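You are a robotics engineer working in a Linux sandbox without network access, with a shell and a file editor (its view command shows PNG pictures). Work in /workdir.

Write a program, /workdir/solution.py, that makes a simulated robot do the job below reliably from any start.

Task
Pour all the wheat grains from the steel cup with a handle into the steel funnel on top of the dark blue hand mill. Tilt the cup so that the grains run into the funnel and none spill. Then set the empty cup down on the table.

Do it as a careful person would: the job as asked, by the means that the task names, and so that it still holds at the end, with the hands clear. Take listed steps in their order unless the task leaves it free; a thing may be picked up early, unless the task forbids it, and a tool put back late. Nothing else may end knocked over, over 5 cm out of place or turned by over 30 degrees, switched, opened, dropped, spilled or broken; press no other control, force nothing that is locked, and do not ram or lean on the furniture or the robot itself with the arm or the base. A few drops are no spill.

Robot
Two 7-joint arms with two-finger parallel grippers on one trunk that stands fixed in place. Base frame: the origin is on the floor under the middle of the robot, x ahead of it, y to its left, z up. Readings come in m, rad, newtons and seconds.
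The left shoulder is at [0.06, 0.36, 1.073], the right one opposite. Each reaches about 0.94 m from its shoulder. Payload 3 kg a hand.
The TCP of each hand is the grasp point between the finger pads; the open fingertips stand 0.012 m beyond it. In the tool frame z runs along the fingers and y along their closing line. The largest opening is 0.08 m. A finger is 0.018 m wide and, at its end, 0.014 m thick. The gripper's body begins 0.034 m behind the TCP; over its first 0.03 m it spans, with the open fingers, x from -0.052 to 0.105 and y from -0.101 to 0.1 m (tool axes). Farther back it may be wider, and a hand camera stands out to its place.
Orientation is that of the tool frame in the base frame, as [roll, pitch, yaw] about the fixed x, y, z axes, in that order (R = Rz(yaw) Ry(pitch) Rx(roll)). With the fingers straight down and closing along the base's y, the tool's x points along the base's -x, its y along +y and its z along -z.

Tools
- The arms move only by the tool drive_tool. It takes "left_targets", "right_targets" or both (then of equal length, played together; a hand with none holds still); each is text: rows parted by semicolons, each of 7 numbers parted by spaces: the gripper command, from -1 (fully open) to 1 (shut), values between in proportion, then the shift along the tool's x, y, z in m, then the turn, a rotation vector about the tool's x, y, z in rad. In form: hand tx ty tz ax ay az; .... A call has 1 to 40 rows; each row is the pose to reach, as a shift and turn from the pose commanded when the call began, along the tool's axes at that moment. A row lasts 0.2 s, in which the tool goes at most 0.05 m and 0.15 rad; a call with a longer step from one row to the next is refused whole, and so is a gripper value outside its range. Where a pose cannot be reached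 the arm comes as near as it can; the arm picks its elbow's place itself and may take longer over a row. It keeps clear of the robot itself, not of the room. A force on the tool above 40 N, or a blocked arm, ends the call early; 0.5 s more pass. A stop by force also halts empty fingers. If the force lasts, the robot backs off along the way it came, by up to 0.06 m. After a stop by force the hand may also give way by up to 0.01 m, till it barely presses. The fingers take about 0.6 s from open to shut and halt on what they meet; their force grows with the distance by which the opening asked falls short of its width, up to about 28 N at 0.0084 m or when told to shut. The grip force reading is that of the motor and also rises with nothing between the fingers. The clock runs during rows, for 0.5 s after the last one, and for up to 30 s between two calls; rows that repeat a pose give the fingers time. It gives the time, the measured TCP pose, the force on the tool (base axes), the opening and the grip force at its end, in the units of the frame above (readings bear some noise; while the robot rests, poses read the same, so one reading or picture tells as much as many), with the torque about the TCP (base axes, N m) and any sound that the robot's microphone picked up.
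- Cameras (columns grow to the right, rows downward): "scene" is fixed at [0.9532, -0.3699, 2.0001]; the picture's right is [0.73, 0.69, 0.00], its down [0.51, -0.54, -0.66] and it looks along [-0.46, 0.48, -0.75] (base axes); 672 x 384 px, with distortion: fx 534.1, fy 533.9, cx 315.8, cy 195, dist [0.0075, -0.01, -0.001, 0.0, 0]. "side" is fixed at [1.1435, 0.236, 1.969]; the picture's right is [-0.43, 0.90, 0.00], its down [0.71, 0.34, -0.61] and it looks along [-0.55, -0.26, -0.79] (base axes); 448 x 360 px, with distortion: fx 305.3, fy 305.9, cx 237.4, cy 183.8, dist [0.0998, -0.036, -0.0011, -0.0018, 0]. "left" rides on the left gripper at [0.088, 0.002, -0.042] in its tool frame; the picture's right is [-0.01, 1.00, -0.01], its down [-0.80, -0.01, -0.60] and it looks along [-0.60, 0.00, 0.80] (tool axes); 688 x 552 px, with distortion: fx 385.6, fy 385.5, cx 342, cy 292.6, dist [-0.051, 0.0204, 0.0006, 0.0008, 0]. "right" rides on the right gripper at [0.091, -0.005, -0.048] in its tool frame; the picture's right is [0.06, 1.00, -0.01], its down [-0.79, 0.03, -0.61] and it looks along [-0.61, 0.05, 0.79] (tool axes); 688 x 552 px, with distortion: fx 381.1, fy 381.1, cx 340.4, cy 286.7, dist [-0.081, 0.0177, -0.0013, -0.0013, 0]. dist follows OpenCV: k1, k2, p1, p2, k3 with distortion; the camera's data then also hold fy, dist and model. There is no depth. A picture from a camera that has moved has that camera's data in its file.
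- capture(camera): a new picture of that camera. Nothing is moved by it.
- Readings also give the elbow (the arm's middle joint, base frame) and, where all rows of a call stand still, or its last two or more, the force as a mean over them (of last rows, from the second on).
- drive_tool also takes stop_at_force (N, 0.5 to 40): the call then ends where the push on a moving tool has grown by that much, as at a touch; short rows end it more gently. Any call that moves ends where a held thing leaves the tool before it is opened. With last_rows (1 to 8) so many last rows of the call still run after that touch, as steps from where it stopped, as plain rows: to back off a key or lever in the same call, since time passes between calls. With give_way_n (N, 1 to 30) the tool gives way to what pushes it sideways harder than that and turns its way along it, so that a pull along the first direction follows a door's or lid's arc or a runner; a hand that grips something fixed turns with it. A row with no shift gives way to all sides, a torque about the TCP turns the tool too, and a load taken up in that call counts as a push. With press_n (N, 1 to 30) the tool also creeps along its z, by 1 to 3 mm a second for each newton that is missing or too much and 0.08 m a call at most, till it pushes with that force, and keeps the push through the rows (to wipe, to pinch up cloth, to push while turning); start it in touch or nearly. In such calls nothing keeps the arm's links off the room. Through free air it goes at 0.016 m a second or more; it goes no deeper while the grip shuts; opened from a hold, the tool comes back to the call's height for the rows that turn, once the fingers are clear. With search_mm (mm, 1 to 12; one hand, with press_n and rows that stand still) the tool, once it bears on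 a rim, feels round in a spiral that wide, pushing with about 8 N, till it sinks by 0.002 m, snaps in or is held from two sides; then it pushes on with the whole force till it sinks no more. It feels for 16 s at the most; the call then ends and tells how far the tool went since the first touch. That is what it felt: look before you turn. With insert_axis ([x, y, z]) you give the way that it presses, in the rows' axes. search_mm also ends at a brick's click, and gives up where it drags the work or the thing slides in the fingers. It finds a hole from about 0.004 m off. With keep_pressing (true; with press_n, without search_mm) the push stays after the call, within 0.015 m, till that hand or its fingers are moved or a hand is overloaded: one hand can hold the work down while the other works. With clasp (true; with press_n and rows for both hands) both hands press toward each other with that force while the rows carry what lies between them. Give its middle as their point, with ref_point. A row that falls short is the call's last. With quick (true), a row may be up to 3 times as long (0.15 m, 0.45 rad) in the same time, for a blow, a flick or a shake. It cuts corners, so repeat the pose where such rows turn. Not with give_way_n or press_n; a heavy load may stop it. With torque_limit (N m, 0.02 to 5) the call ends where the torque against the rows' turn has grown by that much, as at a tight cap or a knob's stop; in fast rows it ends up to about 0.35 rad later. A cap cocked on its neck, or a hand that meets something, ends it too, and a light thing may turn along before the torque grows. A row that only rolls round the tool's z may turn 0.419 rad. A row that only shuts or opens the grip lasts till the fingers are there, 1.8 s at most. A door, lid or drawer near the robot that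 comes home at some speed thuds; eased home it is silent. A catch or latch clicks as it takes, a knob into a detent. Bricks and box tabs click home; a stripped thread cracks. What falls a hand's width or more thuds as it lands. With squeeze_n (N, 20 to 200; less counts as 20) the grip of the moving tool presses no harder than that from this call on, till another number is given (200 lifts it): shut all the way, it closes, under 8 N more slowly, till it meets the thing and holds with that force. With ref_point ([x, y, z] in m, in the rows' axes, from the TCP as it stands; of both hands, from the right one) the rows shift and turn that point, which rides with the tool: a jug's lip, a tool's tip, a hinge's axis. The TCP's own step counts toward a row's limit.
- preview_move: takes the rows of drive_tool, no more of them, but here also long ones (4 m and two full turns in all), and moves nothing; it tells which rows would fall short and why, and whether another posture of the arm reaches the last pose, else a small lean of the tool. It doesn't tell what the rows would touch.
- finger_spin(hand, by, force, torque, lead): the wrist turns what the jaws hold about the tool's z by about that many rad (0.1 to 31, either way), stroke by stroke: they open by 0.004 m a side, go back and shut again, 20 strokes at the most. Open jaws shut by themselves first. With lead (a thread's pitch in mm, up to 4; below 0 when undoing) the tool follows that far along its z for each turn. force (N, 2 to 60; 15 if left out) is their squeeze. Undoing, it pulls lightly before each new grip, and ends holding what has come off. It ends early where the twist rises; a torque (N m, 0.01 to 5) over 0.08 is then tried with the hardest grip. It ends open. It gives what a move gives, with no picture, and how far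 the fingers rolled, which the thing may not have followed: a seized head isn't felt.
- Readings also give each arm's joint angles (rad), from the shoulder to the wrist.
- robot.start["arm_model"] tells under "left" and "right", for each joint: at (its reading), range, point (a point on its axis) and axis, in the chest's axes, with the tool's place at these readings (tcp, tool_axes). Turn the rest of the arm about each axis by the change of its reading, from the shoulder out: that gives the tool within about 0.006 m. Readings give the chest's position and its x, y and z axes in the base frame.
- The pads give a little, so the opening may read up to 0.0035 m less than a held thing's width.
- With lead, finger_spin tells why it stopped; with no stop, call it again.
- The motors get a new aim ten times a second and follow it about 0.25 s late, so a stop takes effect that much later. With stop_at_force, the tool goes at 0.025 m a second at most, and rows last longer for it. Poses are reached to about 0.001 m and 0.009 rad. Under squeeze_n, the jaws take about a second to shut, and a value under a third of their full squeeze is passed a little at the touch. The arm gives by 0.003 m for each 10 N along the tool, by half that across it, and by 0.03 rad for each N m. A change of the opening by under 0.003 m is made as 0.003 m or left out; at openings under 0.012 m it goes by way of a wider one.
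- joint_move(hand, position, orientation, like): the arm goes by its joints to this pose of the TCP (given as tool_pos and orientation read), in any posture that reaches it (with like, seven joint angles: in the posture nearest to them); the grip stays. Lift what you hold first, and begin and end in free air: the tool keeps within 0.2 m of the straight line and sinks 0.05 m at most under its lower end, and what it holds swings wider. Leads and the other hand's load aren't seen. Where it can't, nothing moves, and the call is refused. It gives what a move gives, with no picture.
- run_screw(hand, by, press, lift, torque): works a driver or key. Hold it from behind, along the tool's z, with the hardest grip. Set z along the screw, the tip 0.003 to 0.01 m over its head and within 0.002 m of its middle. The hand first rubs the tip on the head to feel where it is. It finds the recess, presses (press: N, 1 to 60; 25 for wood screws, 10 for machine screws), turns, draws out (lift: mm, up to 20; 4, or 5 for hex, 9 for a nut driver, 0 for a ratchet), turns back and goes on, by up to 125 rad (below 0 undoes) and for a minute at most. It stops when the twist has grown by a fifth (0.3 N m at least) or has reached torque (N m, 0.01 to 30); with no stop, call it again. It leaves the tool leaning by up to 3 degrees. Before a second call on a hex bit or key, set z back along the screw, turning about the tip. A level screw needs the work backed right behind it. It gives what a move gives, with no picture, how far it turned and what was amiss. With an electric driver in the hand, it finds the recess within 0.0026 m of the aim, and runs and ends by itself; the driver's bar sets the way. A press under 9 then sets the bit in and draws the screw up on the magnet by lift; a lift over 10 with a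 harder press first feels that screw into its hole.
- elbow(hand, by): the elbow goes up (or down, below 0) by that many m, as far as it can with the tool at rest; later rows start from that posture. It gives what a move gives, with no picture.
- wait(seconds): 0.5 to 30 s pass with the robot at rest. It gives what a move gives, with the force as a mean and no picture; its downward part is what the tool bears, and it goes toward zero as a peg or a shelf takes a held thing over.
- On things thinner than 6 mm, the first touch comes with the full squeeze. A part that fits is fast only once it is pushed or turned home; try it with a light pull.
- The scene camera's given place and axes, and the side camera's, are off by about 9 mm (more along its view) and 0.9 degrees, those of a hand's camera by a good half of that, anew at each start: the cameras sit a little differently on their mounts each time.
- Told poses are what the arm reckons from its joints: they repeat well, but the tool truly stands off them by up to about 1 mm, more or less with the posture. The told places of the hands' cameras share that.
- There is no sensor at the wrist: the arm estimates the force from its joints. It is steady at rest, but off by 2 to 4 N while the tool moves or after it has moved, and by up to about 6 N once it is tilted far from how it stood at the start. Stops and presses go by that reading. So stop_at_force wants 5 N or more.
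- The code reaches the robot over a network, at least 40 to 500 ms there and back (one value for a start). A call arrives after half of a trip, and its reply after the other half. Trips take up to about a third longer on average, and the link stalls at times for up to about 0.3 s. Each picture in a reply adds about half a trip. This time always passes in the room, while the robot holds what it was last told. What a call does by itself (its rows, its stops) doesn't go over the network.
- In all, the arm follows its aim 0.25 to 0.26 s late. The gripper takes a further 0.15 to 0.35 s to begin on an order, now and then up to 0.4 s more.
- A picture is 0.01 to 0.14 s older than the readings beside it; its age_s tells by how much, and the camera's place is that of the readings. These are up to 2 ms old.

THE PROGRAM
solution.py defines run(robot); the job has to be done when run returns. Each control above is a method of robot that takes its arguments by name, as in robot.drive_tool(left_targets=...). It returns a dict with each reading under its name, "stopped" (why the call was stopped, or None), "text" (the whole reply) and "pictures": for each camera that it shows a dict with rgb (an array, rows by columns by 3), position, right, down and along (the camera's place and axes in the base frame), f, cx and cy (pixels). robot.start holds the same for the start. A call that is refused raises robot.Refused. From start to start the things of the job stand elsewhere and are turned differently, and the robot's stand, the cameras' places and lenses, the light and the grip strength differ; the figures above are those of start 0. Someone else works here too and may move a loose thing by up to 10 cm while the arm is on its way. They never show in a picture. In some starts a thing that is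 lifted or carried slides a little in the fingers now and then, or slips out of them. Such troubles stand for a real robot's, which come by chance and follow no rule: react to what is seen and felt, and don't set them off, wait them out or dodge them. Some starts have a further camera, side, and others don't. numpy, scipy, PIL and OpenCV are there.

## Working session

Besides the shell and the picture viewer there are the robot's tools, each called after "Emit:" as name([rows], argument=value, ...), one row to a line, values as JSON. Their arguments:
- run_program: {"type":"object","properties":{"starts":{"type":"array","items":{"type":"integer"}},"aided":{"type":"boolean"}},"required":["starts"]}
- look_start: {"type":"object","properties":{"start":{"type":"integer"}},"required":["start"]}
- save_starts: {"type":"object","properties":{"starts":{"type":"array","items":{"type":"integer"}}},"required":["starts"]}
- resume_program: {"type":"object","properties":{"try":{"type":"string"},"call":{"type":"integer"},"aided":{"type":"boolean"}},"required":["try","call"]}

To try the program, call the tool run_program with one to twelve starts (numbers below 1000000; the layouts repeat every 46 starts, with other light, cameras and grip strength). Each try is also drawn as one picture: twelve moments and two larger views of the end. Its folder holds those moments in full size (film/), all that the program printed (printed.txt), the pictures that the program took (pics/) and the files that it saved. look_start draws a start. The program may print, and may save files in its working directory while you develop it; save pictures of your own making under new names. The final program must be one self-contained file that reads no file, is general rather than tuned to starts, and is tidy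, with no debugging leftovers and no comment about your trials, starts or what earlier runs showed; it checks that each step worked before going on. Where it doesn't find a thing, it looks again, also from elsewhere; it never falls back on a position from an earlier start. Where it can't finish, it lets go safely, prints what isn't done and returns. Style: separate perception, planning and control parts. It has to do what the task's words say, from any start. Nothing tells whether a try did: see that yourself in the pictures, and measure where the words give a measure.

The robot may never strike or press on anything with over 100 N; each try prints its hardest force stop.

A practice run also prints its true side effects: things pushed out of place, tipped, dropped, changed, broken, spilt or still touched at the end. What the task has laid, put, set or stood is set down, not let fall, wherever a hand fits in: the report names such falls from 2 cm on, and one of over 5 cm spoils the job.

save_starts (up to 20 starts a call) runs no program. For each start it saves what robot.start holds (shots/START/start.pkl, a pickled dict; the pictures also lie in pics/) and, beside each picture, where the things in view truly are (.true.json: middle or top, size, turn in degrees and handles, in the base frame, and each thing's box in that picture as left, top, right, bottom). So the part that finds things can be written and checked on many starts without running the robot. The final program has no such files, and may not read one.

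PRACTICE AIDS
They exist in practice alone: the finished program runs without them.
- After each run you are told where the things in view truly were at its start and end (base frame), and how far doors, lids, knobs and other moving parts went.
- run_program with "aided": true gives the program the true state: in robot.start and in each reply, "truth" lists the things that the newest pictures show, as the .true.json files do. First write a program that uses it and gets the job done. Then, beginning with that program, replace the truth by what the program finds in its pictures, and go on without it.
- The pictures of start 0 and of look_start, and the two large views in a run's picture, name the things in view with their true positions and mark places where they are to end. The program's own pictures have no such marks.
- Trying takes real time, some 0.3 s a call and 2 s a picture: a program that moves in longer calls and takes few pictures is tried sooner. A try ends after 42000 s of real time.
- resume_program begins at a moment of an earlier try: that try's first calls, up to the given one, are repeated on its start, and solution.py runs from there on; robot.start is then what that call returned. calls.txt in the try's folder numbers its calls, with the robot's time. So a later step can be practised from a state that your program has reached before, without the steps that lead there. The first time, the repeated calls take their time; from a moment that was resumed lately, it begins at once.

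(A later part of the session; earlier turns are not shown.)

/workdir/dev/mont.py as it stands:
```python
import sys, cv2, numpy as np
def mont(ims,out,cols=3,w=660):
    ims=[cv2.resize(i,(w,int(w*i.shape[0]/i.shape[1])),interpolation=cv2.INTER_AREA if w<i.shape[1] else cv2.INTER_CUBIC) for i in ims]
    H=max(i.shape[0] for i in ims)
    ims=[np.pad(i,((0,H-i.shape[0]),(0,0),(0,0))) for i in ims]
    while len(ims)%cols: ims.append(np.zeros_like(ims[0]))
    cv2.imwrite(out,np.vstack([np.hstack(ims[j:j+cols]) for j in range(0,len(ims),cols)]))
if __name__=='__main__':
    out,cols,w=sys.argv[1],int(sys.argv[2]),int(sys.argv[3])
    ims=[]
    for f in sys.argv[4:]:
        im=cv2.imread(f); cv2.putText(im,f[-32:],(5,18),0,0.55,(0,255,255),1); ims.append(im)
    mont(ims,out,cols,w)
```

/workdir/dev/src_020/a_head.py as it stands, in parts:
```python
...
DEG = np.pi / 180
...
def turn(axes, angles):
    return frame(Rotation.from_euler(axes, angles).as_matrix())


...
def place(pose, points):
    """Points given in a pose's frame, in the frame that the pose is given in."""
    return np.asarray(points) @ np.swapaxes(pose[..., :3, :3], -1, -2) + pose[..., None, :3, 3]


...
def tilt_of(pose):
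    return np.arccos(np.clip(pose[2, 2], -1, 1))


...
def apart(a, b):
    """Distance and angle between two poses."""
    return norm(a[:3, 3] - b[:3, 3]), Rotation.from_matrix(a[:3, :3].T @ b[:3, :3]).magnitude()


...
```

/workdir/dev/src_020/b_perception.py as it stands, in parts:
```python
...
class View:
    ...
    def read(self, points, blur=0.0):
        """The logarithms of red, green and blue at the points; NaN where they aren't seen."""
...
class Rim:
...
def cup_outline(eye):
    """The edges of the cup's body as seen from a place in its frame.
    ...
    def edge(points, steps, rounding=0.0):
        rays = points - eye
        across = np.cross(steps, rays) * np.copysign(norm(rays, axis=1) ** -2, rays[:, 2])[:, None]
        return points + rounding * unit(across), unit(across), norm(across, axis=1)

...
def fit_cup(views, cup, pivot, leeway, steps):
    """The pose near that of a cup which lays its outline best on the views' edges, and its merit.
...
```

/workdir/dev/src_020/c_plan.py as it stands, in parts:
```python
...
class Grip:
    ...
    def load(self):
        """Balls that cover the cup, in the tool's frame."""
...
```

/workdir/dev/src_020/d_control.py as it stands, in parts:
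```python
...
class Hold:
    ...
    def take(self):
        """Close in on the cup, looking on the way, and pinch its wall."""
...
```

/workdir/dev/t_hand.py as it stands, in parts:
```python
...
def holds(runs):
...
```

```bash
cd /workdir && cat src/d_control.py; cat dev/hooks.py; cat dev/build.sh; ls dev
```

```text
# --------------------------------------------------------------------------------------
# Control
# --------------------------------------------------------------------------------------

ROW_TIME = 0.2
MOST_ROWS = 40
WIDEST_GAP = 0.08
APPROACH_GAP = 0.036
ROUNDS = 14
MOST_POURS = 3


class Hand:
    """Moves one arm and its jaws, and keeps their latest readings."""

    def __init__(self, robot, name):
        self.robot, self.name = robot, name
        self.arm = Arm(robot.start, name)
        self.camera = HandCamera(robot.start, name)
        self.note(robot.start)
        self.aim, self.opening = self.pose, self.gap

    def note(self, reading):
        self.pose = tool_pose(reading, self.name)
        self.joints = np.array(reading[f"{self.name}_joint angles"])
        self.gap = reading[f"{self.name}_finger_gap"]
        self.stopped = reading["stopped"]

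    def look(self):
        picture = self.robot.capture(camera=self.name)["pictures"][self.name]
        return self.camera.view(picture, None if self.pinches() else self.gap)

    def pause(self, seconds):
        self.note(self.robot.wait(seconds=seconds))

    def pinches(self):
        return self.opening == 0 and self.gap > 0.001

    def drive(self, poses, speed=0.12, spin=0.5, **guard):
        """Drive straight from pose to pose, and tell whether the last one was reached."""
        steps = [self.aim]
        for pose in poses:
            distance, angle = apart(steps[-1], pose)
            steps += between(steps[-1], pose, int(max(distance / speed, angle / spin) / ROW_TIME) + 1)
        for first in range(1, len(steps), MOST_ROWS):
            batch = np.array(steps[first:first + MOST_ROWS])
            local = inv(self.aim) @ batch
            rows = np.c_[np.full(len(batch), np.clip(1 - 2 * self.opening / WIDEST_GAP, -1, 1)),
                         local[:, :3, 3], Rotation.from_matrix(local[:, :3, :3]).as_rotvec()]
            text = "; ".join(" ".join(f"{value:.5f}" for value in row) for row in rows)
            self.note(self.robot.drive_tool(**{f"{self.name}_targets": text}, **guard))
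            distance, angle = apart(self.pose, batch[-1])
            if self.stopped or distance > 0.008 or angle > 0.06:
                self.aim = self.pose
                return False
            self.aim = batch[-1]
        return True

    def move(self, poses, **pace):
        if not self.drive(poses, **pace):
            raise Trouble(f"the {self.name} hand did not get through ({self.stopped or 'out of reach'})")

    def set_jaws(self, opening):
        self.opening = opening
        self.drive([self.aim] * 3)

    def travel(self, posture, mill):
        """Go through free air to a posture, and tell whether it was reached."""
        if np.abs(posture - self.joints).max() < 0.05:
            return True
        for refusals in range(4):
            route = next(islice(routes(self.arm, self.joints, posture, mill), 10 * refusals, None), None)
            if route is not None and all(self.swing(step) for step in route):
                return True
        return False

    def swing(self, posture):
        pose = self.arm.forward(posture[None])[0][0]
        axes = Rotation.from_matrix(pose[:3, :3])
        try:
            self.note(self.robot.joint_move(hand=self.name, position=pose[:3, 3].tolist(),
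                                            orientation=axes.as_euler("xyz").tolist(), like=posture.tolist()))
        except self.robot.Refused:
            return False
        self.aim = self.pose if self.stopped else frame(axes.as_matrix(), pose[:3, 3])
        return not self.stopped


class Hold:
    """The cup in a hand, from the grip to the release."""

    def __init__(self, hand, pick, cup, mill, regrips):
        self.hand, self.pick, self.home, self.mill, self.regrips = hand, pick, cup, mill, regrips
        self.grip = pick.grip
        self.trail = []  # the way that the cup has come from above its home

    def cup(self):
        return self.hand.pose @ inv(self.grip.tool)

    def options(self):
        return [replace(self.pick, grip=self.grip, lifted=self.hand.joints, ease=1.0)]

    def take(self):
        """Close in on the cup, looking on the way, and pinch its wall."""
        hand = self.hand
        for stage in range(2):
            hand.move([pick_path(self.home, self.grip)[stage]], speed=0.08)
            seen = cup_again(hand.look(), self.home)
            if seen is None:
                raise Trouble("the cup is no longer where it was seen")
            self.home = seen
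        hand.move(pick_path(self.home, self.grip)[1:3], stop_at_force=7)
        hand.set_jaws(0)
        if not hand.pinches() or hand.gap > 1.5 * HANDLE_ROD:
            raise Trouble("the fingers did not close on the cup's wall")

    def check(self):
        """Make sure that the cup is held, and see how it now sits. Tells whether it was seen."""
        if not self.hand.pinches():
            raise Trouble("the cup has slipped out of the fingers")
        held = cup_in_hand(self.hand.look(), self.hand.pose, inv(self.grip.tool))
        if held is not None:
            self.grip = replace(self.grip, tool=inv(held))
        return held is not None

    def check_firm(self):
        """Make sure that the cup sits deep in the fingers. Each new grip is judged more mildly."""
        if not self.check() and self.regrips < 2:
            raise LooseGrip("the cup is not seen where the fingers should hold it")
        if self.pick.grip.depth() - self.grip.depth() > 0.006 + 0.002 * self.regrips:
            raise LooseGrip("the cup has slid toward the fingertips")

    def lift(self):
        rise = table_height(self.mill) + CUP_HEIGHT + LIFT - self.cup()[2, 3]
        if rise > 0.02:
            self.hand.move([shift(0, 0, rise) @ self.hand.aim], speed=0.06)

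    def carry(self, way):
        self.trail += [self.hand.aim, *way]
        return self.hand.drive(way)

    def pour(self):
        """Bring the cup over the funnel, tilt it stage by stage, and right it again."""
        pour = best_of(pours(self.options(), self.mill))
        if pour is None or not self.carry(pour.way):
            raise Trouble("the cup could not be brought over the funnel")
        try:
            for stage in (TILTS[:3], TILTS[3:5]):
                self.check_firm()
                self.tilt(pour.funnel, stage, 0.35)
            for stage in (TILTS[5:7], TILTS[7:]):
                self.check()
                self.tilt(pour.funnel, stage, 0.12)
            self.hand.pause(2)
            self.check()
        finally:
            self.tilt(pour.funnel, TILTS[TILTS < max(tilt_of(self.cup()) - 5 * DEG, DEG)][::-1], 0.6)

    def tilt(self, funnel, tilts, spin):
        self.hand.move(funnel @ self.grip.pouring(tilts)[0], speed=max(0.055, 0.16 * spin), spin=spin)

    def lower(self, spot):
        """Lower the cup upright onto a spot, and tell whether it came to bear on the table."""
        for height, speed in ((0.03, 0.025), (-0.012, 0.012)):
            self.check()
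            if not self.hand.drive([shift(0, 0, height) @ spot @ self.grip.tool], speed=speed, stop_at_force=6):
                break
        self.check()
        return self.cup()[2, 3] < spot[2, 3] + 0.01

    def set_down(self, choices):
        """Stand the cup on one of the first list of spots that will do, else back the way it came."""
        for spots in choices:
            if self.cup()[2, 3] < self.home[2, 3] + 0.005:
                return
            self.lift()
            self.check()
            move = best_of(moves(self.options(), spots, self.mill))
            if move and self.carry(move.way) and self.lower(move.spot):
                return
        self.lift()
        if self.trail:
            nearest = np.argmin([apart(pose, self.hand.pose)[0] for pose in self.trail])
            self.hand.move(self.trail[nearest::-1])
        if not self.lower(self.home):
            raise Trouble("no place was found to stand the cup")

    def release(self, choices):
        """Set the cup down if it is held, at worst on whatever is below it; then open and back away."""
        hand = self.hand
        try:
            if hand.pinches():
                self.set_down(choices)
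        except Trouble as trouble:
            print(f"While setting the cup down: {trouble}.")
            if hand.pinches():
                hand.drive([shift(0, 0, table_height(self.mill) - hand.pose[2, 3]) @ hand.aim], stop_at_force=6)
        hand.set_jaws(APPROACH_GAP)
        start = hand.aim
        if start[2, 3] < self.home[2, 3] + LIFT:
            hand.drive([start @ shift(0, 0, -0.05)], speed=0.04)
            hand.drive([start @ shift(0, 0, -HOVER)])


class Job:
    def __init__(self, robot):
        self.robot = robot
        self.hands = [Hand(robot, name) for name in HANDS]
        self.mill = self.pourer = self.table = self.first_views = None
        self.pours = self.relays = self.regrips = 0
        self.spilt = False

    def do(self):
        self.find_mill()
        for _ in range(ROUNDS):
            cup, view = self.find_cup()
            if not stands(cup, self.mill):
                self.spilt |= not self.pours and tilt_of(cup) > 45 * DEG
            elif (self.pours or self.spilt) and not holds_grain(view, cup, CUP_INNER_RADIUS):
                return self.check_grain()
            elif self.pours == MOST_POURS:
                raise Trouble("some grains stay in the cup")
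            try:
                self.handle(cup)
            except Trouble as trouble:
                self.regrips += isinstance(trouble, LooseGrip)
                print(f"Looking again, because {trouble}.")
        raise Trouble("the cup was not seen standing empty on the table")

    def rest(self, but=None, glance=0.0):
        for hand in self.hands:
            if hand is not but and not hand.travel(rest_posture(hand.arm, glance), self.mill):
                raise Trouble(f"the {hand.name} arm found no free way to its rest")

    def overviews(self):
        """Pictures from the resting hands, turned another way each time, and from the fixed cameras."""
        for glance in np.array([0, 25, -25]) * DEG:
            self.rest(glance=glance)
            fixed = [View(self.robot.capture(camera=name)["pictures"][name])
                     for name in self.robot.start["pictures"] if glance and name not in HANDS]
            yield [hand.look() for hand in self.hands] + fixed

    def nearest(self, point):
        return min(self.hands, key=lambda hand: norm(hand.arm.shoulder - point))

    def close_looks(self, target, distance, count=3):
        """Pictures of a point from above, each from another side."""
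        hand = self.nearest(target)
        self.rest(but=hand)
        postures = viewpoints(hand.arm, hand.joints, hand.camera.mount, target, distance, self.mill)
        return islice((hand.look() for posture in islice(postures, 8) if hand.travel(posture, self.mill)), count)

    def find_mill(self):
        pictures = self.robot.start["pictures"]
        first = ([hand.camera.view(pictures[hand.name], hand.gap) for hand in self.hands]
                 + [View(picture) for name, picture in pictures.items() if name not in HANDS])
        for views in chain([first], self.overviews()):
            guess = locate_mill(views)
            if guess is None:
                continue
            self.mill = mill_pose(views[:2], guess)
            self.pourer = self.nearest(guess)
            for view in self.close_looks(guess, 0.28):
                top = FUNNEL_RIM.find(view, guess, 0.08)
                if top is not None:
                    self.mill = mill_pose(views[:2], top)
                    return
        raise Trouble("the mill's funnel was not found")

    def find_cup(self):
        """The cup's pose, and a close picture of it."""
        for views in self.overviews():
            self.first_views = self.first_views or views
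            self.table = bare_table(views[1 - self.hands.index(self.pourer)], self.mill)
            guesses = locate_cups(views, table_height(self.mill))
            others = locate_newcomers(self.first_views, views, table_height(self.mill)) + guesses[:1]
            for found in chain(map(self.find_standing, guesses), map(self.find_fallen, others)):
                if found:
                    return found
        raise Trouble("the cup was not found on the table")

    def find_standing(self, guess):
        """Once the cup is poured, its rim has to look level from two sides."""
        found = []
        for view in self.close_looks(guess, 0.25):
            middle = CUP_RIM.find(view, guess, 0.12)
            cup = None if middle is None else cup_pose([view], shift(*middle))
            if cup is not None:
                found.append((cup, view))
            if len(found) == (2 if self.pours else 1):
                return found[0]
        return None

    def find_fallen(self, guess):
        views = list(self.close_looks(guess, 0.28, 5))
        cup = fallen_cup(views, guess) if views else None
        return None if cup is None else (cup, views[0])

    def handle(self, cup):
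        """Take the cup once: to pour it, or to stand it where it can be poured from."""
        arms = [hand.arm for hand in self.hands]
        pick = plan(arms, self.pourer.arm, cup, self.mill, self.table, 0.2 + 0.4 * self.relays)
        if pick is None:
            raise Trouble("neither hand can get at the cup")
        hand = self.hands[arms.index(pick.arm)]
        self.rest(but=hand)
        hand.set_jaws(APPROACH_GAP)
        hand.arm.misses.append((cup @ pick.grip.tool)[:3, 3])  # a miss, until the cup is in the fingers
        if not hand.travel(pick.ready, self.mill):
            raise Trouble(f"the {hand.name} arm found no free way to the cup")
        hold, wanted = Hold(hand, pick, cup, self.mill, self.regrips), []
        try:
            hold.take()
            hand.arm.misses.pop()
            hold.check_firm()
            hold.lift()
            hold.check_firm()
            if pick.spot is None:
                hold.pour()
                self.pours += 1
            else:
                wanted.append([pick.spot])
                self.relays += 1
        finally:
            if stands(cup, self.mill):
                wanted.append([hold.home])
            hold.release(chain(wanted, islice(free_spots([hand.arm], cup, self.mill, self.table), 3)))

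    def check_grain(self):
        if self.spilt:
            raise Trouble("the cup fell over with the wheat in it")
        views = self.close_looks(self.mill[:3, 3], 0.28)
        if not any(holds_grain(view, self.mill, FUNNEL_RADIUS) for view in views):
            raise Trouble("no grain is to be seen in the funnel")


def run(robot):
    job = Job(robot)
    try:
        job.do()
        print("The wheat is in the funnel and the empty cup stands on the table.")
    except (Trouble, robot.Refused) as trouble:
        print(f"Not done: {trouble}. The cup has {'' if job.pours else 'not '}been poured.")
    try:
        job.rest()
    except Trouble as trouble:
        print(f"The hands are not back at rest: {trouble}.")


# ---- dev hooks
import pickle as _pk, time as _time, functools as _ft, os as _os
_LOG=open('log.txt','w'); _S={'truth':None,'n':0,'t':0}
np.set_printoptions(precision=3,suppress=True,linewidth=200)
def _log(*a): print('%6.1f'%_S['t'],*a,file=_LOG,flush=True)
def _pack(a):
    if isinstance(a,View):
        d=dict(a.__dict__); d['rgb']=cv2.imencode('.png',a.rgb.astype(np.uint8))[1]; d['hidden']=cv2.imencode('.png',a.hidden)[1]; return ('view',d)
    if isinstance(a,Rim): return 'CUP' if a.radius<0.05 else 'FUNNEL'
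    if isinstance(a,list): return [_pack(x) for x in a]
    return a
def _tr(k):
    t=[t for t in _S['truth'] or [] if k in t['name']]; return t[0] if t else None
def _rec(name,f):
    def g(*a):
        r=f(*a); _S['n']+=1; _os.makedirs('rec',exist_ok=True)
        _pk.dump((name,[_pack(x) for x in a],None if name=='bare_table' else r,_S['truth']),open('rec/%03d_%s.pkl'%(_S['n'],name),'wb'))
        c=_tr('wheat'); h=_tr('hopper'); note=''
        if r is None: note='NONE'
        elif name=='find':
            note=str(r)
            if a[0].radius>0.05 and h: note+=' funnel err %s'%((r-[*h['centre'][:2],h['foot_top_z'][1]])*1000).round(1)
            elif a[0].radius<0.05 and c:
                y=c['yaw']*DEG; note+=' cup err %s'%((r-[c['centre'][0]-0.0235*np.cos(y),c['centre'][1]-0.0235*np.sin(y),c['foot_top_z'][1]])*1000).round(1)
        elif name=='cup_pose': note='yaw %.0f true %s'%(bearing(r[:3,0])/DEG,c and c['yaw'])
        elif name=='cup_in_hand': note='tilt %.1f true %s err %s rot %s pos %s'%(tilt_of(a[1]@r)/DEG,c and c['tilt'],c and ((place(a[1]@r,[[0.0235,0,-0.0425]])[0]-c['centre'])*1000).round(),(Rotation.from_matrix(r[:3,:3]@a[2][:3,:3].T).as_rotvec()/DEG).round(1),(inv(r)[:3,3]*1000).round(1))
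        elif name in('fallen_cup','cup_again'): note='tilt %.1f true %s err %s'%(tilt_of(r)/DEG,c and c['tilt'],c and ((place(r,[[0.0235,0,-0.0425]])[0]-c['centre'])*1000).round())
        elif name.startswith('locate_'): note='%s true %s'%(r,c and (c['centre'],c['tilt']))
        elif name=='holds_grain': note=str(r)
        _log('SEE',_S['n'],name,note); return r
    return g
Rim.find=_rec('find',Rim.find)
for _n in ('fallen_cup','cup_again','locate_newcomers','cup_pose','cup_in_hand','holds_grain','locate_cups','bare_table'): globals()[_n]=_rec(_n,globals()[_n])
_plan=plan
def plan(*a):
    p=_plan(*a); _S['mill']=a[3]
    _log('PLAN',p and '%s ease %.2f cost %.2f side %d pitch %d ang %d spot %s'%(p.arm.name,p.ease,p.cost,p.grip.side,round(np.arcsin(-p.grip.tool[2,2])/DEG),round(-p.grip.side*bearing(p.grip.tool[:3,3])/DEG)%360,None if p.spot is None else p.spot[:3,3]))
    return p
class _Spy:
    def __init__(s,r): s._r=r; s.start=r.start; s.Refused=r.Refused
    def __getattr__(s,n):
        f=getattr(s._r,n)
        def g(**k):
            try: r=f(**k)
            except s.Refused as e: _log('REFUSED',n,e); raise
            if n=='capture': _S['truth']=r.get('truth'); return r
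            _S['t']=r.get('time_s',_S['t'])
            h=k.get('hand') or ('left' if 'left_targets' in k else 'right')
            ex={a:b for a,b in r.items() if not a.startswith(('left_','right_','chest')) and a not in('text','truth','pictures','time_s') and 'allow' not in a and b}
            _log(n[:5],h[0],np.array(r[h+'_tool_pos']),'q',np.round(r[h+'_joint angles'],2),'dq %.2f'%np.abs(np.subtract(k['like'],r[h+'_joint angles'])).max() if 'like' in k else '','room %.3f'%Arm(s.start,h).room(np.array([r[h+'_joint angles']]),_S['mill'])[0] if 'mill' in _S else '','gap',r[h+'_finger_gap'],'F',np.round(r[h+'_contact_force']),ex or '')
            return r
        return g
_run=run
def run(robot): _run(_Spy(robot))
#!/bin/bash
cd /workdir; cat src/[a-d]_*.py > solution.py; [ "$1" = final ] || cat dev/hooks.py >> solution.py; python3 -m py_compile solution.py && wc -l solution.py
base.py
build.sh
cam.py
digest.py
drv.py
ed.py
fing.py
fing2.py
geo.py
hooks.py
kin.py
lib.py
lip.py
mont.py
n_fall.py
n_fit.py
overview.py
py
reach.py
show.py
solution_009.py
src_009
src_016
src_020
t_coarse.py
t_eval.py
t_fall.py
t_grain.py
t_hand.py
t_model.py
t_neg.py
t_plan.py
t_rect.py
t_rescue.py
t_swing.py
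t_swing2.py
t_yaw.py
v_drop.py
v_end.py
v_fit.py
v_path.py
v_prof.py
x_drop.py
x_drop2.py
x_grip.py
x_grip2.py
x_grip3.py
x_grip4.py
x_stat.py
x_stat3.py
```

```bash
cd /workdir && for f in dev/py dev/base.py dev/ed.py dev/t_hand.py dev/v_fit.py dev/digest.py dev/t_swing2.py dev/x_drop2.py dev/v_end.py; do echo "=== $f"; cat $f; done; ls runs | sed 's/_start.*//' | uniq -c
```

```text
=== dev/py
#!/bin/bash
PYTHONPATH=$PYTHONPATH:/workdir/dev exec python3 "$@"
=== dev/base.py
import numpy as np, cv2, pickle, os, time
from scipy.spatial.transform import Rotation as Rot
def pose_of(r,h): return np.array(r[h+'_tool_pos']), Rot.from_euler('xyz',r[h+'_orientation']).as_matrix()
def cam_in_tool(r,h):
    p,R=pose_of(r,h); c=r['pictures'][h]
    return R.T@(c['position']-p), R.T@np.array([c['right'],c['down'],c['along']]).T
def look_pose(mount,eye,target,right):
    a=np.array(target,float)-eye; a/=np.linalg.norm(a)
    r=np.array(right,float); r-=a*(r@a); r/=np.linalg.norm(r)
    C=np.array([r,np.cross(a,r),a]).T
    R=C@mount[1].T
    U,_,V=np.linalg.svd(R); R=U@V
    return np.array(eye)-R@mount[0],R
def rows_to(p0,R0,p1,R1,g,step=0.045,turn=0.14):
    d=R0.T@(p1-p0); w=Rot.from_matrix(R0.T@R1).as_rotvec()
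    n=int(max(1,np.ceil(np.linalg.norm(d)/step),np.ceil(np.linalg.norm(w)/turn)))
    return '; '.join(' '.join('%.5f'%v for v in [g,*(d*k/n),*(w*k/n)]) for k in range(1,n+1))
=== dev/ed.py
def sub(f,a,b):
    s=open(f).read(); assert s.count(a)==1,(f,a,s.count(a)); open(f,'w').write(s.replace(a,b))
def cut(f,a,b,new):
    s=open(f).read(); assert s.count(a)==1,(a,s.count(a)); i=s.index(a); j=s.index(b,i) if b else len(s); open(f,'w').write(s[:i]+new+s[j:])
A,B,C,D=['/workdir/src/'+n+'.py' for n in ('a_head','b_perception','c_plan','d_control')]
=== dev/t_hand.py
from lib import *
np.set_printoptions(precision=1,suppress=True,linewidth=200)
def holds(runs):
    for d in sorted(sum((glob.glob(f'/workdir/runs/{r}*') for r in runs),[])):
        H=[]
        for f in sorted(glob.glob(d+'/rec/*'))+['end']:
            if 'in_hand' in f:
                a,r,c,h=rec(f)
                if int(d.split('/')[-1][:3])<=12:
                    dv=a[1][:3,:3]@[-0.002,0,-0.0003]; a[0].pose[:3,3]+=dv; a[0].eye=a[0].pose[:3,3]
                if c: H.append((d.split('/')[-1]+':'+f.split('/')[-1][:3],a,c))
            elif H: yield H; H=[]
def evaluate(HS,fn,verbose=True):
    E=[]; none=0; t0=time.time()
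    for H in HS:
        held=H[0][1][2]; line=''
        for k,(tag,a,c) in enumerate(H):
            n=fn(a[0],a[1],held)
            if n is None: none+=1; line+=' NONE#'+tag[-2:]; continue
            held=n; e=tilt_of(a[1]@n)/DEG-c['tilt']; ce=(place(a[1]@n,[[0.0235,0,-0.0425]])[0]-c['centre'])*1000
            E.append((abs(e),norm(ce))); line+=' %d'%round(-inv(n)[2,3]*1000)+('(%+d°#%s)'%(e,tag[-2:]) if abs(e)>3 else '')
        if verbose: print(H[0][0],line)
    print('none',none,'tilt',np.percentile(np.array(E)[:,0],[50,90,98,100]),'centre',np.percentile(np.array(E)[:,1],[50,90,98,100]),'%.2fs each'%((time.time()-t0)/(len(E)+none)))
if __name__=='__main__': evaluate(holds(sys.argv[1:]),cup_in_hand)
=== dev/v_fit.py
from lib import *
ims=[]
def fits(view,tool,held):
    leeway = block_diag(np.diag([0.005, 0.001, 0.008]), [3 * DEG * np.cross(held[:3, 2], [0, 1, 0]), [0, 9 * DEG, 0]])
    return [fit_cup([view], tool @ turn("y", swing) @ held, tool, leeway, np.geomspace(0.0015, 0.0006, 6)) for swing in np.array([0, 25, -25, 50, -50, 75, -75]) * DEG]
for spec in sys.argv[1:]:
    run,ns=spec.split(':')
    for n in ns.split(','):
        a,r,c,h=rec(glob.glob(f'/workdir/runs/{run}/rec/{int(n):03d}_*')[0]); v=a[0]; im=((bgr(v)/255)**0.7*255).astype(np.uint8)
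        F=fits(*a); print(spec,n,np.round([f[1] for f in F],2),[round(tilt_of(f[0])/DEG) for f in F],c['tilt'])
        for cup,col in ((max(F,key=lambda f:f[1])[0],(0,0,255)),(F[0][0],(0,255,0))):
            dots(im,v,place(cup,np.vstack([e[0] for e in cup_outline(place(inv(cup),v.eye)[0])])),col,r=2)
        ims.append(im)
mont(ims,'viz/m.png',3,600)
=== dev/digest.py
import sys,glob,re,numpy as np
for d in sorted(sum((glob.glob(f'/workdir/runs/{r}_start*') for r in sys.argv[1:]),[]),key=lambda d:(d.split('/')[-1][:3],int(d.split('start')[-1]))):
    print('==',d.split('/')[-1],open(d+'/printed.txt').read().replace('The wheat is in the funnel and the empty cup stands on the table.','OK').replace('\n',' '),end='')
    gap=0; room=9; last=None
    for l in open(d+'/log.txt'):
        m=re.search(r'gap ([\d.]+)',l); gap=float(m.group(1)) if m else gap
        m=re.search(r'room (-?[\d.]+)',l); room=min(room,float(m.group(1))) if m else room
        if 'funnel err' in l: print(' F'+l.split('funnel err')[1].strip(),end='')
        if 'find NONE' in l: print(' find:NONE#'+l.split()[2],end='')
        if 'cup_pose' in l:
            m=re.search(r'yaw (\S+) true (\S+)',l)
            if not m: print(' yaw:NONE#'+l.split()[2],end='')
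            elif m.group(2)!='None':
                e=(float(m.group(1))-float(m.group(2))+180)%360-180
                if abs(e)>4: print(' yawerr %d#%s'%(e,l.split()[2]),end='')
        if 'PLAN' in l: print('\n  ',l[12:].strip().replace('spot None','POUR'),'::',end=''); last=None
        if 'cup_in_hand' in l:
            m=re.search(r'tilt (\S+) true (\S+).*pos \[(.*)\]',l)
            if gap!=last: print(' g%.1f'%(gap*1000),end=''); last=gap
            if not m: print(' NONE#'+l.split()[2],end='')
            else:
                e=0 if m.group(2)=='None' else float(m.group(1))-float(m.group(2))
                print(' %d%s'%(-float(m.group(3).split()[2]),'(%+d°#%s)'%(e,l.split()[2]) if abs(e)>3 else ''),end='')
        if 'fallen_cup' in l or ('cup_again' in l and 'true 0 ' not in l): print('\n     ',' '.join(l.split()[2:]),end='')
        if 'REFUSED' in l: print(' REFUSED',l[20:110].strip(),end='')
        if "'stopped'" in l and 'as much as was asked' not in l: print(' STOP',l.split("'stopped':")[1][:90],end='')
        if 'sound' in l: print(' SOUND',l.split("sound")[1][:50].strip(),end='')
    print('\n   min room',room)
=== dev/t_swing2.py
import lib
from lib import *
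lib.SWING=90*DEG
for i in (33,):
  s,cup,mill=shot(i); arm=Arm(s,'right')
  for sd,p in((-1,50),(-1,60)):
    grip=Grip.at(-sd*220*DEG,sd,p*DEG); print(i,sd,p,'heading -240..0')
    Hs=np.arange(-240,0,10)*DEG
    PP=np.array([shift(*mill[:3,3])@turn('z',h)@grip.pouring(TILTS)[0] for h in Hs]); qq=arm.postures(PP[:,0])
    for k,t in enumerate(TILTS):
        G=PP[:,k]
        q,e=arm.follow(G[:,None],arm.postures(G),mill,berth=0.016)
        qq,ee=arm.follow(G[:,None],qq,mill,berth=0.016)
        f=lambda e:''.join('.' if v<0 else str(min(9,int(v*10))) for v in e)
        g=lambda q:''.join(str(v+1) for v in np.minimum(q-arm.low,arm.high-q).argmin(1))
        print('%3d'%round(t/DEG),f(e),g(q),'  ',f(ee),g(qq),qq[11].round(2))
=== dev/x_drop2.py


_pour=Hold.pour
def _pd(self):
    _pour(self)
    move=best_of(moves(self.options(),[self.home],self.mill)); k=np.random.default_rng().integers(4,11)
    self.hand.drive(move.way[:k]); self.hand.opening=0.02; self.hand.drive([self.hand.aim]*3); self.hand.pause(1)
Hold.pour=_pd
=== dev/v_end.py
from lib import *
ims=[]
for d in sorted(sum((glob.glob(f'runs/{r}_*') for r in sys.argv[1:]),[]),key=lambda d:int(d.split('start')[-1])):
    for f in sorted(glob.glob(d+'/rec/*holds_grain*'))[-2:]:
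        (v,p,r),_,_,_=rec(f); u=v.pixels(p[None,:3,3])[0].astype(int); R=int(1.25*r/v.pixel_size(p[:3,3]))
        im=np.pad(bgr(v),((R,R),(R,R),(0,0)))[u[1]:u[1]+2*R,u[0]:u[0]+2*R]; im=cv2.resize(((im/255)**0.55*255).astype(np.uint8),(240,240),interpolation=cv2.INTER_CUBIC)
        cv2.putText(im,d.split('start')[-1],(3,18),0,0.6,(0,255,255),2); ims.append(im)
mont(ims,'viz/m.png',8,240)
      1 003
      2 004
      6 005
      4 006
      3 007
      2 008
      2 009
      5 010
      6 011
     12 012
     12 013
      1 014
     12 015
     12 016
     12 017
     12 018
     12 019
     12 020
     12 021
```

```bash
cd /workdir && grep -n "SEE\|PLAN\|stopped" runs/021_start109/log.txt | cut -c1-220 | head -80
```

```text
7:  12.1 SEE 1 find [ 0.637 -0.264  1.226] funnel err [-0.1  0.5  0.4]
10:  16.9 SEE 2 bare_table 
11:  16.9 SEE 3 locate_cups [array([ 0.812, -0.039,  0.947]), array([0.71 , 0.045, 0.947])] true ([0.818, -0.056, 0.905], 0)
12:  16.9 SEE 4 locate_newcomers [] true ([0.818, -0.056, 0.905], 0)
15:  23.2 SEE 5 find [ 0.807 -0.034  0.949] cup err [-0.8  0.8  2. ]
16:  23.2 SEE 6 cup_pose yaw -65 true -65.0
17:  23.2 PLAN left ease 1.00 cost 0.41 side -1 pitch 70 ang 164 spot [0.444 0.22  0.947]
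24:  40.3 SEE 7 find [ 0.805 -0.036  0.951] cup err [-3.  -0.9  4.2]
25:  40.3 SEE 8 cup_again tilt 0.0 true 0 err [-3. -1.  4.]
27:  43.2 SEE 9 find [ 0.806 -0.035  0.952] cup err [-1.9 -0.2  5.1]
28:  43.2 SEE 10 cup_again tilt 0.0 true 0 err [-2. -0.  5.]
31:  50.0 SEE 11 cup_in_hand tilt 0.1 true 0 err [0. 1. 4.] rot [ 0.1 -0.   0. ] pos [-32.9  10.1 -23.6]
33:  53.4 SEE 12 cup_in_hand tilt 0.4 true 0 err [0. 1. 5.] rot [0.1 0.3 0. ] pos [-32.9  10.2 -23.5]
34:  53.4 SEE 13 cup_in_hand tilt 0.4 true 0 err [1. 1. 5.] rot [ 0.1 -0.1  0. ] pos [-33.   10.1 -23.8]
36:  61.7 SEE 14 cup_in_hand tilt 0.4 true 0 err [-1. -1.  4.] rot [-0.  -0.2 -0. ] pos [-32.9  10.1 -23.9]
38:  66.6 SEE 15 cup_in_hand tilt 0.6 true 0 err [-1. -1.  4.] rot [0.5 0.2 0.2] pos [-32.8  10.4 -23.8]
39:  70.8 drive l [0.434 0.187 0.928] q [ 0.49  0.   -0.04  2.42 -0.06  1.05  0.19]  room 0.086 gap 0.0039 F [ 0. -0.  0.] {'stopped': "stopped in row 13 (left hand): the force on the tool changed by as much as was asked
40:  70.8 SEE 16 cup_in_hand tilt 0.2 true 0 err [-1. -1.  4.] rot [-0.2  0.1 -0.1] pos [-32.9  10.2 -23.5]
45:  79.7 SEE 17 bare_table 
46:  79.7 SEE 18 locate_cups [array([0.443, 0.216, 0.947]), array([ 0.665, -0.507,  0.947])] true ([0.445, 0.244, 0.905], 0)
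47:  79.7 SEE 19 locate_newcomers [array([0.435, 0.245, 0.902])] true ([0.445, 0.244, 0.905], 0)
49:  83.6 SEE 20 find [0.447 0.218 0.95 ] cup err [ 3.3 -2.3  3. ]
50:  83.6 SEE 21 cup_pose yaw 86 true 86.0
51:  83.6 PLAN right ease 1.00 cost 0.12 side -1 pitch 79 ang 200 spot None
57:  96.3 SEE 22 find [0.444 0.22  0.949] cup err [ 0.3 -0.1  1.8]
58:  96.3 SEE 23 cup_again tilt 0.0 true 0 err [ 0. -0.  1.]
60:  99.2 SEE 24 find [0.443 0.221 0.949] cup err [-0.2 -0.   1.6]
61:  99.2 SEE 25 cup_again tilt 0.0 true 0 err [-0. -0.  1.]
64: 105.2 SEE 26 cup_in_hand tilt 3.1 true 0 err [-0.  0. -1.] rot [-1.4  2.6 -0.2] pos [-32.1 -10.  -24.9]
66: 110.2 SEE 27 cup_in_hand tilt 2.7 true 0 err [-1. -0.  0.] rot [-0.3 -0.6 -0. ] pos [-32.1 -10.  -26. ]
68: 118.5 SEE 28 cup_in_hand tilt 1.1 true 3 err [ 0. -0.  1.] rot [ 1.  -0.6  0.1] pos [-31.9 -11.2 -26.9]
70: 125.0 SEE 29 cup_in_hand tilt 35.6 true 36 err [ 1. -0.  0.] rot [ 0.7 -0.1  0.1] pos [-31.7 -11.1 -26.9]
72: 129.4 SEE 30 cup_in_hand tilt 63.5 true 65 err [ 1. -1. -0.] rot [-0.9  1.  -0.1] pos [-32.2  -9.8 -25.3]
74: 135.8 SEE 31 cup_in_hand tilt 93.9 true 97 err [ 1. -1.  2.] rot [-0.6  1.1 -0.1] pos [-32.4  -9.6 -24.5]
77: 144.7 SEE 32 cup_in_hand tilt 129.7 true 128 err [-1. -1.  0.] rot [ 2.6 -4.1  0.3] pos [-31.8 -12.7 -28.4]
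79: 152.2 SEE 33 cup_in_hand tilt 2.5 true 2 err [ 0. -1.  0.] rot [-1.   2.2 -0.2] pos [-32.  -11.4 -27. ]
81: 158.6 SEE 34 cup_in_hand tilt 115.3 true 1 err [-37. -14.  30.] rot [ 12.3 113.7  12.7] pos [-25.5 -24.4 -12.4]
82: 166.0 drive r [0.46  0.194 0.984] q [ 2.16  1.38 -1.27  2.19  0.38 -0.51  1.21]  room -0.053 gap 0.0027 F [3. 0. 2.] {'stopped': 'stopped in row 18 (right hand): the arm was blocked (forearm on something outside); th
83: 166.0 SEE 35 cup_in_hand tilt 25.8 true 91 err [-27. -11. -41.] rot [-0.2  0.5 -0.7] pos [-26.1 -25.1 -12.4]
85: 168.4 SEE 36 cup_in_hand tilt 25.9 true 91 err [-26. -10. -43.] rot [ 0.1 -0.   0.4] pos [-27.3 -23.  -11.1]
86: 168.4 SEE 37 cup_in_hand tilt 24.6 true 91 err [-30. -12. -42.] rot [-0.1 -1.3 -0.2] pos [-24.2 -28.1  -9.7]
87: 168.4 SEE 38 cup_in_hand tilt 27.5 true 91 err [-33. -14. -40.] rot [-0.  3. -0.] pos [-23.3 -29.5 -10. ]
89: 174.5 SEE 39 cup_in_hand tilt 163.9 true 1 err [ 8. -8. 82.] rot [ 0.3 73.  -1. ] pos [-24.2 -30.6  16.1]
91: 178.2 SEE 40 cup_in_hand tilt 158.6 true 28 err [27.  9. 81.] rot [  7.6 -19.   -0.3] pos [-22.1 -34.   26.3]
92: 183.8 drive r [0.457 0.188 0.929] q [ 0.97  1.02 -0.3   0.86  0.59  1.87  0.46]  room 0.068 gap 0.0027 F [ 3. -4. -1.] {'stopped': "stopped in row 5 (right hand): the force on the tool changed by as much as was asked
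98: 194.2 SEE 41 bare_table 
99: 194.2 SEE 42 locate_cups [array([ 0.662, -0.507,  0.947])] true ([0.5, 0.205, 0.889], 85)
100: 194.2 SEE 43 locate_newcomers [array([0.48 , 0.2  , 0.902])] true ([0.5, 0.205, 0.889], 85)
103: 200.8 SEE 44 find NONE
105: 203.3 SEE 45 find NONE
107: 206.6 SEE 46 find NONE
117: 228.4 SEE 47 cup_pose yaw 99 true 98.0
118: 228.4 SEE 48 fallen_cup tilt 85.0 true 85 err [ 2. -3.  4.]
119: 228.4 PLAN left ease 0.66 cost 0.52 side 1 pitch 54 ang 188 spot [0.62  0.288 0.947]
124: 265.6 SEE 49 cup_again tilt 86.3 true 85 err [4. 1. 2.]
126: 268.8 SEE 50 cup_again tilt 86.2 true 85 err [4. 1. 3.]
129: 275.2 SEE 51 cup_in_hand tilt 87.2 true 85 err [4. 2. 4.] rot [ 0.7  0.8 -0.5] pos [-35.5   2.3 -15.6]
131: 279.2 SEE 52 cup_in_hand tilt 85.4 true 85 err [2. 1. 2.] rot [-0.5 -1.8  0.4] pos [-35.8   2.8 -13.7]
132: 279.2 SEE 53 cup_in_hand tilt 85.3 true 85 err [2. 1. 2.] rot [-0.  -0.1  0. ] pos [-35.8   2.7 -13.7]
134: 285.2 SEE 54 cup_in_hand tilt 0.9 true 0 err [-1.  3.  4.] rot [ 0.8 -0.  -0.6] pos [-35.4   1.7 -16.7]
136: 290.0 SEE 55 cup_in_hand tilt 0.4 true 1 err [-1.  2.  3.] rot [ 0.2  0.  -0.1] pos [-35.5   2.  -14.1]
137: 293.8 drive l [0.589 0.272 0.937] q [ 0.06  0.1   0.07  2.4   1.15  0.5  -2.06]  room 0.037 gap 0.005 F [2. 0. 2.] {'stopped': "stopped in row 12 (left hand): the force on the tool changed by as much as was asked; t
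138: 293.8 SEE 56 cup_in_hand tilt 0.6 true 1 err [-1.  1.  3.] rot [-0.4  0.3  0.3] pos [-35.3   3.  -13.6]
144: 304.0 SEE 57 bare_table 
145: 304.0 SEE 58 locate_cups [array([0.632, 0.279, 0.947]), array([ 0.662, -0.504,  0.947])] true ([0.641, 0.298, 0.905], 0)
146: 304.0 SEE 59 locate_newcomers [array([0.6  , 0.29 , 0.902])] true ([0.641, 0.298, 0.905], 0)
149: 309.9 SEE 60 find [0.623 0.281 0.95 ] cup err [ 1.5 -3.9  2.6]
150: 309.9 SEE 61 cup_pose yaw 36 true 34.0
152: 313.0 SEE 62 find [0.624 0.283 0.951] cup err [ 2.6 -1.9  4.1]
153: 313.0 SEE 63 cup_pose yaw 29 true 34.0
154: 313.0 SEE 64 holds_grain False
158: 320.9 SEE 65 holds_grain True
```

```bash
cd /workdir && cat dev/lib.py && cat > dev/t_sw3.py <<'EOF'
from lib import *
import lib
from t_hand import holds
FLOOR=float(sys.argv[1]); part=int(sys.argv[2])
def om(view, cup, poses, step, full=False):
    edges = cup_outline(place(inv(cup), view.eye)[0])
    points, across, lengths = map(np.concatenate, zip(*edges))
    kinds = np.repeat(range(4), [len(edge[0]) for edge in edges])
    inside, outside = view.read(place(poses, [[points - step * across], [points + step * across]]), blur=step / 2)
    rise = outside - inside
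    found = np.tanh(np.where(kinds == 0, rise[..., 2] / 0.4, np.abs(rise).max(-1) / 0.25))
    w=lengths * np.take([1, 0.6, 0.3, 0.3], kinds)
    if full: return w@np.isfinite(found[0]), w.sum(), (w*(kinds==0))@np.isfinite(found[0]), w@np.nan_to_num(found[0])/max(1e-9,w@np.isfinite(found[0]))
    weights = w * (np.isfinite(found).mean(0) + FLOOR)
    return np.average(np.nan_to_num(found, nan=0.5), 1, weights)
lib.outline_merit=om
R=[x for H in holds(['019','020','021']) for x in H]
sel=R[::7]+[x for x in R if x[0] in('021_start109:034','019_start46:069','021_start113:045','021_start106:057')]
out=[]
for tag,(view,tool,held),c in sel[part::2]:
    leeway = block_diag(np.diag([0.005, 0.001, 0.008]), [3 * DEG * np.cross(held[:3, 2], [0, 1, 0]), [0, 9 * DEG, 0]])
    for swing in (0, 25, -25, 50, -50, 75, -75):
        cup,m=fit_cup([view], tool @ turn("y", swing*DEG) @ held, tool, leeway, np.geomspace(0.0015, 0.0006, 6))
        out.append((tag,swing,m,*om(view,cup,cup[None],0.0006,True),abs(tilt_of(cup)/DEG-c['tilt']),1000*norm(place(cup,[[0.0235,0,-0.0425]])[0]-c['centre']),apart(cup,tool@held)[1]/DEG))
pickle.dump(out,open(f'/tmp/sw_{FLOOR}_{part}.pkl','wb'))
EOF
export OMP_NUM_THREADS=1 OPENBLAS_NUM_THREADS=1; time (dev/py dev/t_sw3.py 0.05 0 & dev/py dev/t_sw3.py 0.05 1; wait)
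```

```text
import sys,json,pickle,glob,time,os
sys.path.insert(0,'/workdir/dev')
from mont import mont
for f in sorted(glob.glob('/workdir/src/[a-d]_*.py')): exec(compile(open(f).read(),f,'exec'))
def cup_true(t):
    y=np.radians(t['yaw']); c=np.array(t['centre'])
    return shift(c[0]-0.0235*np.cos(y),c[1]-0.0235*np.sin(y),t['foot_top_z'][1])@turn('z',y)
def shot(i):
    s=pickle.load(open(f'/workdir/shots/{i}/start.pkl','rb'))
    T={t['name']:t for t in json.load(open(f'/workdir/shots/{i}/pics/000_left.true.json'))['things']}
    h=T["grain mill's hopper"]
    return s,cup_true(T['cup of wheat']),shift(*h['centre'][:2],h['foot_top_z'][1])@turn('z',h['yaw']*DEG)

def start_views(s):
    return {n:(HandCamera(s,n).view(p,0.08) if n in HANDS else View(p)) for n,p in s['pictures'].items()}
def bgr(v): return np.ascontiguousarray(v.rgb[:,:,::-1].astype(np.uint8))
def dots(im,v,P,col,k=1,r=1):
    for u in v.pixels(np.asarray(P).reshape(-1,3)): cv2.circle(im,(int((u[0]+.5)*k),int((u[1]+.5)*k)),r,col,-1)
def loadpic(png):
    c=json.load(open(png[:-4]+'.json')); c['rgb']=cv2.imread(png)[:,:,::-1].copy(); return c
def unpack(a):
    if isinstance(a,tuple) and isinstance(a[0],str) and a[0]=='view':
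        v=View.__new__(View); v.__dict__.update(a[1]); v.rgb=cv2.imdecode(v.rgb,1).astype(np.float32); v.hidden=cv2.imdecode(v.hidden,0); return v
    if isinstance(a,str): return {'CUP':CUP_RIM,'FUNNEL':FUNNEL_RIM}[a]
    if isinstance(a,list): return [unpack(x) for x in a]
    return a
def rec(f):
    n,a,r,t=pickle.load(open(f,'rb')); g=lambda k:next((x for x in t or [] if k in x['name']),None)
    return [unpack(x) for x in a],r,g('wheat'),g('hopper')bash:  8877 Killed                     dev/py dev/t_sw3.py 0.05 1

real	1m58.733s
user	1m29.123s
sys	0m26.432s
```

```bash
cd /workdir && free -g && python3 - <<'EOF'
import re
s=open('dev/t_sw3.py').read()
s=s.replace("R=[x for H in holds(['019','020','021']) for x in H]\n","")
s=re.sub(r"sel=.*\n","sel=[x for i,x in enumerate(x for H in holds(['019','020','021']) for x in H) if i%7==0 or x[0] in('021_start109:034','019_start46:069','021_start113:045','021_start106:057')]\n",s)
open('dev/t_sw3.py','w').write(s)
EOF
cat > dev/t_sw4.py <<'EOF'
import pickle,sys,numpy as np
np.set_printoptions(precision=2,suppress=True,linewidth=200)
out=sum((pickle.load(open(f'/tmp/sw_{sys.argv[1]}_{p}.pkl','rb')) for p in (0,1)),[])
A=np.array([o[1:] for o in out]); tags=np.array([o[0] for o in out])
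good=(A[:,6]<6)&(A[:,7]<9)
print('cols swing merit seenlen total rimseen meanfound tilterr poserr turned')
for nm,m in(('good',good),('bad',(A[:,7]>14))):
    print(nm,m.sum()); print(np.percentile(A[m],[0,2,10,50,90,98,100],axis=0))
bad=np.flatnonzero(A[:,7]>14)
for i in bad[np.argsort(-A[bad,1])][:15]: print(tags[i],A[i])
print()
g=np.flatnonzero(good&(A[:,0]==0))
for i in g[np.argsort(A[g,1])][:10]: print(tags[i],A[i])
for i in np.flatnonzero(tags=='019_start46:069'): print(tags[i],A[i])
EOF
export OMP_NUM_THREADS=1 OPENBLAS_NUM_THREADS=1; time (dev/py dev/t_sw3.py 0.05 0 & dev/py dev/t_sw3.py 0.05 1; wait); python3 dev/t_sw4.py 0.05
```

```text
               total        used        free      shared  buff/cache   available
Mem:               3           0           3           0           0           3
Swap:              0           0           0
cols swing merit seenlen total rimseen meanfound tilterr poserr turned
good 297
[[-75.     0.54   0.5    1.04   0.     0.56   0.     0.34   0.02]
 [-50.     0.62   0.52   1.13   0.     0.63   0.05   0.64   0.04]
 [-25.     0.72   0.9    3.15   0.3    0.73   0.15   1.02   0.13]
 [  0.     0.81   1.76   3.49   0.82   0.83   0.69   2.12   0.49]
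 [ 25.     0.88   2.65   3.76   1.35   0.89   1.9    3.76   2.11]
 [ 25.     0.91   2.86   3.95   1.61   0.93   3.93   6.12   5.14]
 [ 50.     0.95   3.02   4.25   1.68   0.96   5.68   8.84  49.37]]
bad 344
[[-75.     0.17   0.15   0.65   0.     0.12   0.39  14.03   0.77]
 [-75.     0.22   0.3    0.95   0.     0.2    8.76  14.94  14.92]
 [-75.     0.3    0.35   1.03   0.     0.28  19.31  18.82  23.34]
 [ 50.     0.54   0.54   1.28   0.     0.52  52.61  30.42  59.9 ]
 [ 75.     0.67   2.19   4.4    1.29   0.69  91.37  54.3   94.29]
 [ 75.     0.78   2.57   4.98   1.59   0.81 116.03  66.44 116.44]
 [ 75.     0.88   3.75   5.81   2.25   0.89 123.27  89.57 121.74]]
020_start100:013 [-50.     0.88   1.83   3.84   1.05   0.86  14.5   16.71  18.91]
020_start100:013 [-75.     0.86   1.72   3.94   1.05   0.88  21.75  21.75  26.47]
020_start102:013 [-75.     0.81   2.07   4.14   1.27   0.83  28.93  31.14  29.91]
020_start102:013 [-50.     0.81   2.08   4.01   1.27   0.83  25.08  25.66  26.02]
019_start51:014 [-50.     0.8    1.8    3.92   0.89   0.82  13.81  16.24  14.11]
021_start111:048 [75.    0.79  0.39  1.12  0.    0.82 48.39 26.53 84.41]
021_start105:036 [ 75.     0.78   0.39   1.23   0.     0.61 117.7   76.96 119.62]
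021_start109:034 [ 75.     0.78   0.39   1.32   0.     0.65 114.3   49.51 115.1 ]
020_start100:020 [-75.     0.78   1.83   3.97   1.     0.77  22.31  16.65  23.69]
019_start56:012 [-75.     0.77   2.22   4.23   1.36   0.78  33.38  35.8   32.98]
020_start95:033 [-50.     0.76   1.7    3.88   0.81   0.78  14.32  15.89  14.92]
019_start46:069 [50.    0.75  0.34  0.8   0.    0.77 83.34 43.38 60.19]
020_start101:016 [-75.     0.75   2.01   4.53   1.23   0.74  51.    54.88  52.82]
021_start104:016 [50.    0.75  0.43  1.22  0.    0.78 57.1  37.7  57.06]
019_start46:060 [50.    0.74  0.45  1.22  0.    0.76 47.6  31.46 54.71]

021_start113:045 [0.   0.6  1.47 3.43 0.64 0.6  3.4  5.12 3.7 ]
021_start109:034 [0.   0.6  1.13 3.93 0.41 0.62 0.64 1.23 1.46]
021_start109:027 [0.   0.6  1.12 3.97 0.42 0.62 2.7  0.59 0.7 ]
019_start64:026 [0.   0.66 1.02 3.48 0.36 0.69 0.44 0.94 0.5 ]
021_start113:048 [0.   0.68 1.39 3.56 0.59 0.69 0.84 1.54 0.28]
021_start111:016 [0.   0.7  1.05 3.42 0.38 0.73 0.39 1.72 0.56]
020_start102:036 [0.   0.71 0.66 3.38 0.2  0.77 1.43 1.05 1.58]
021_start110:028 [0.   0.72 1.63 3.38 0.74 0.73 0.83 2.58 0.16]
019_start49:028 [0.   0.72 1.52 3.63 0.67 0.74 0.49 2.74 0.47]
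019_start46:043 [0.   0.73 1.5  3.14 0.68 0.74 0.34 2.13 0.27]
019_start46:069 [ 0.    0.55  0.47  1.45  0.    0.55 14.89 30.22 26.17]
019_start46:069 [25.    0.63  0.41  1.09  0.    0.46 93.02 89.57 78.24]
019_start46:069 [-25.     0.56   0.47   1.45   0.     0.56  14.7   29.79  26.56]
019_start46:069 [50.    0.75  0.34  0.8   0.    0.77 83.34 43.38 60.19]
019_start46:069 [-50.     0.82   2.96   3.06   1.68   0.82   0.16   5.32  49.34]
019_start46:069 [ 75.     0.68   0.31   0.65   0.     0.69 104.76  60.6   93.57]
019_start46:069 [-75.     0.79   2.95   3.04   1.68   0.78   1.24   5.02  49.37]
real	1m27.973s
user	2m47.181s
sys	0m1.496s
```

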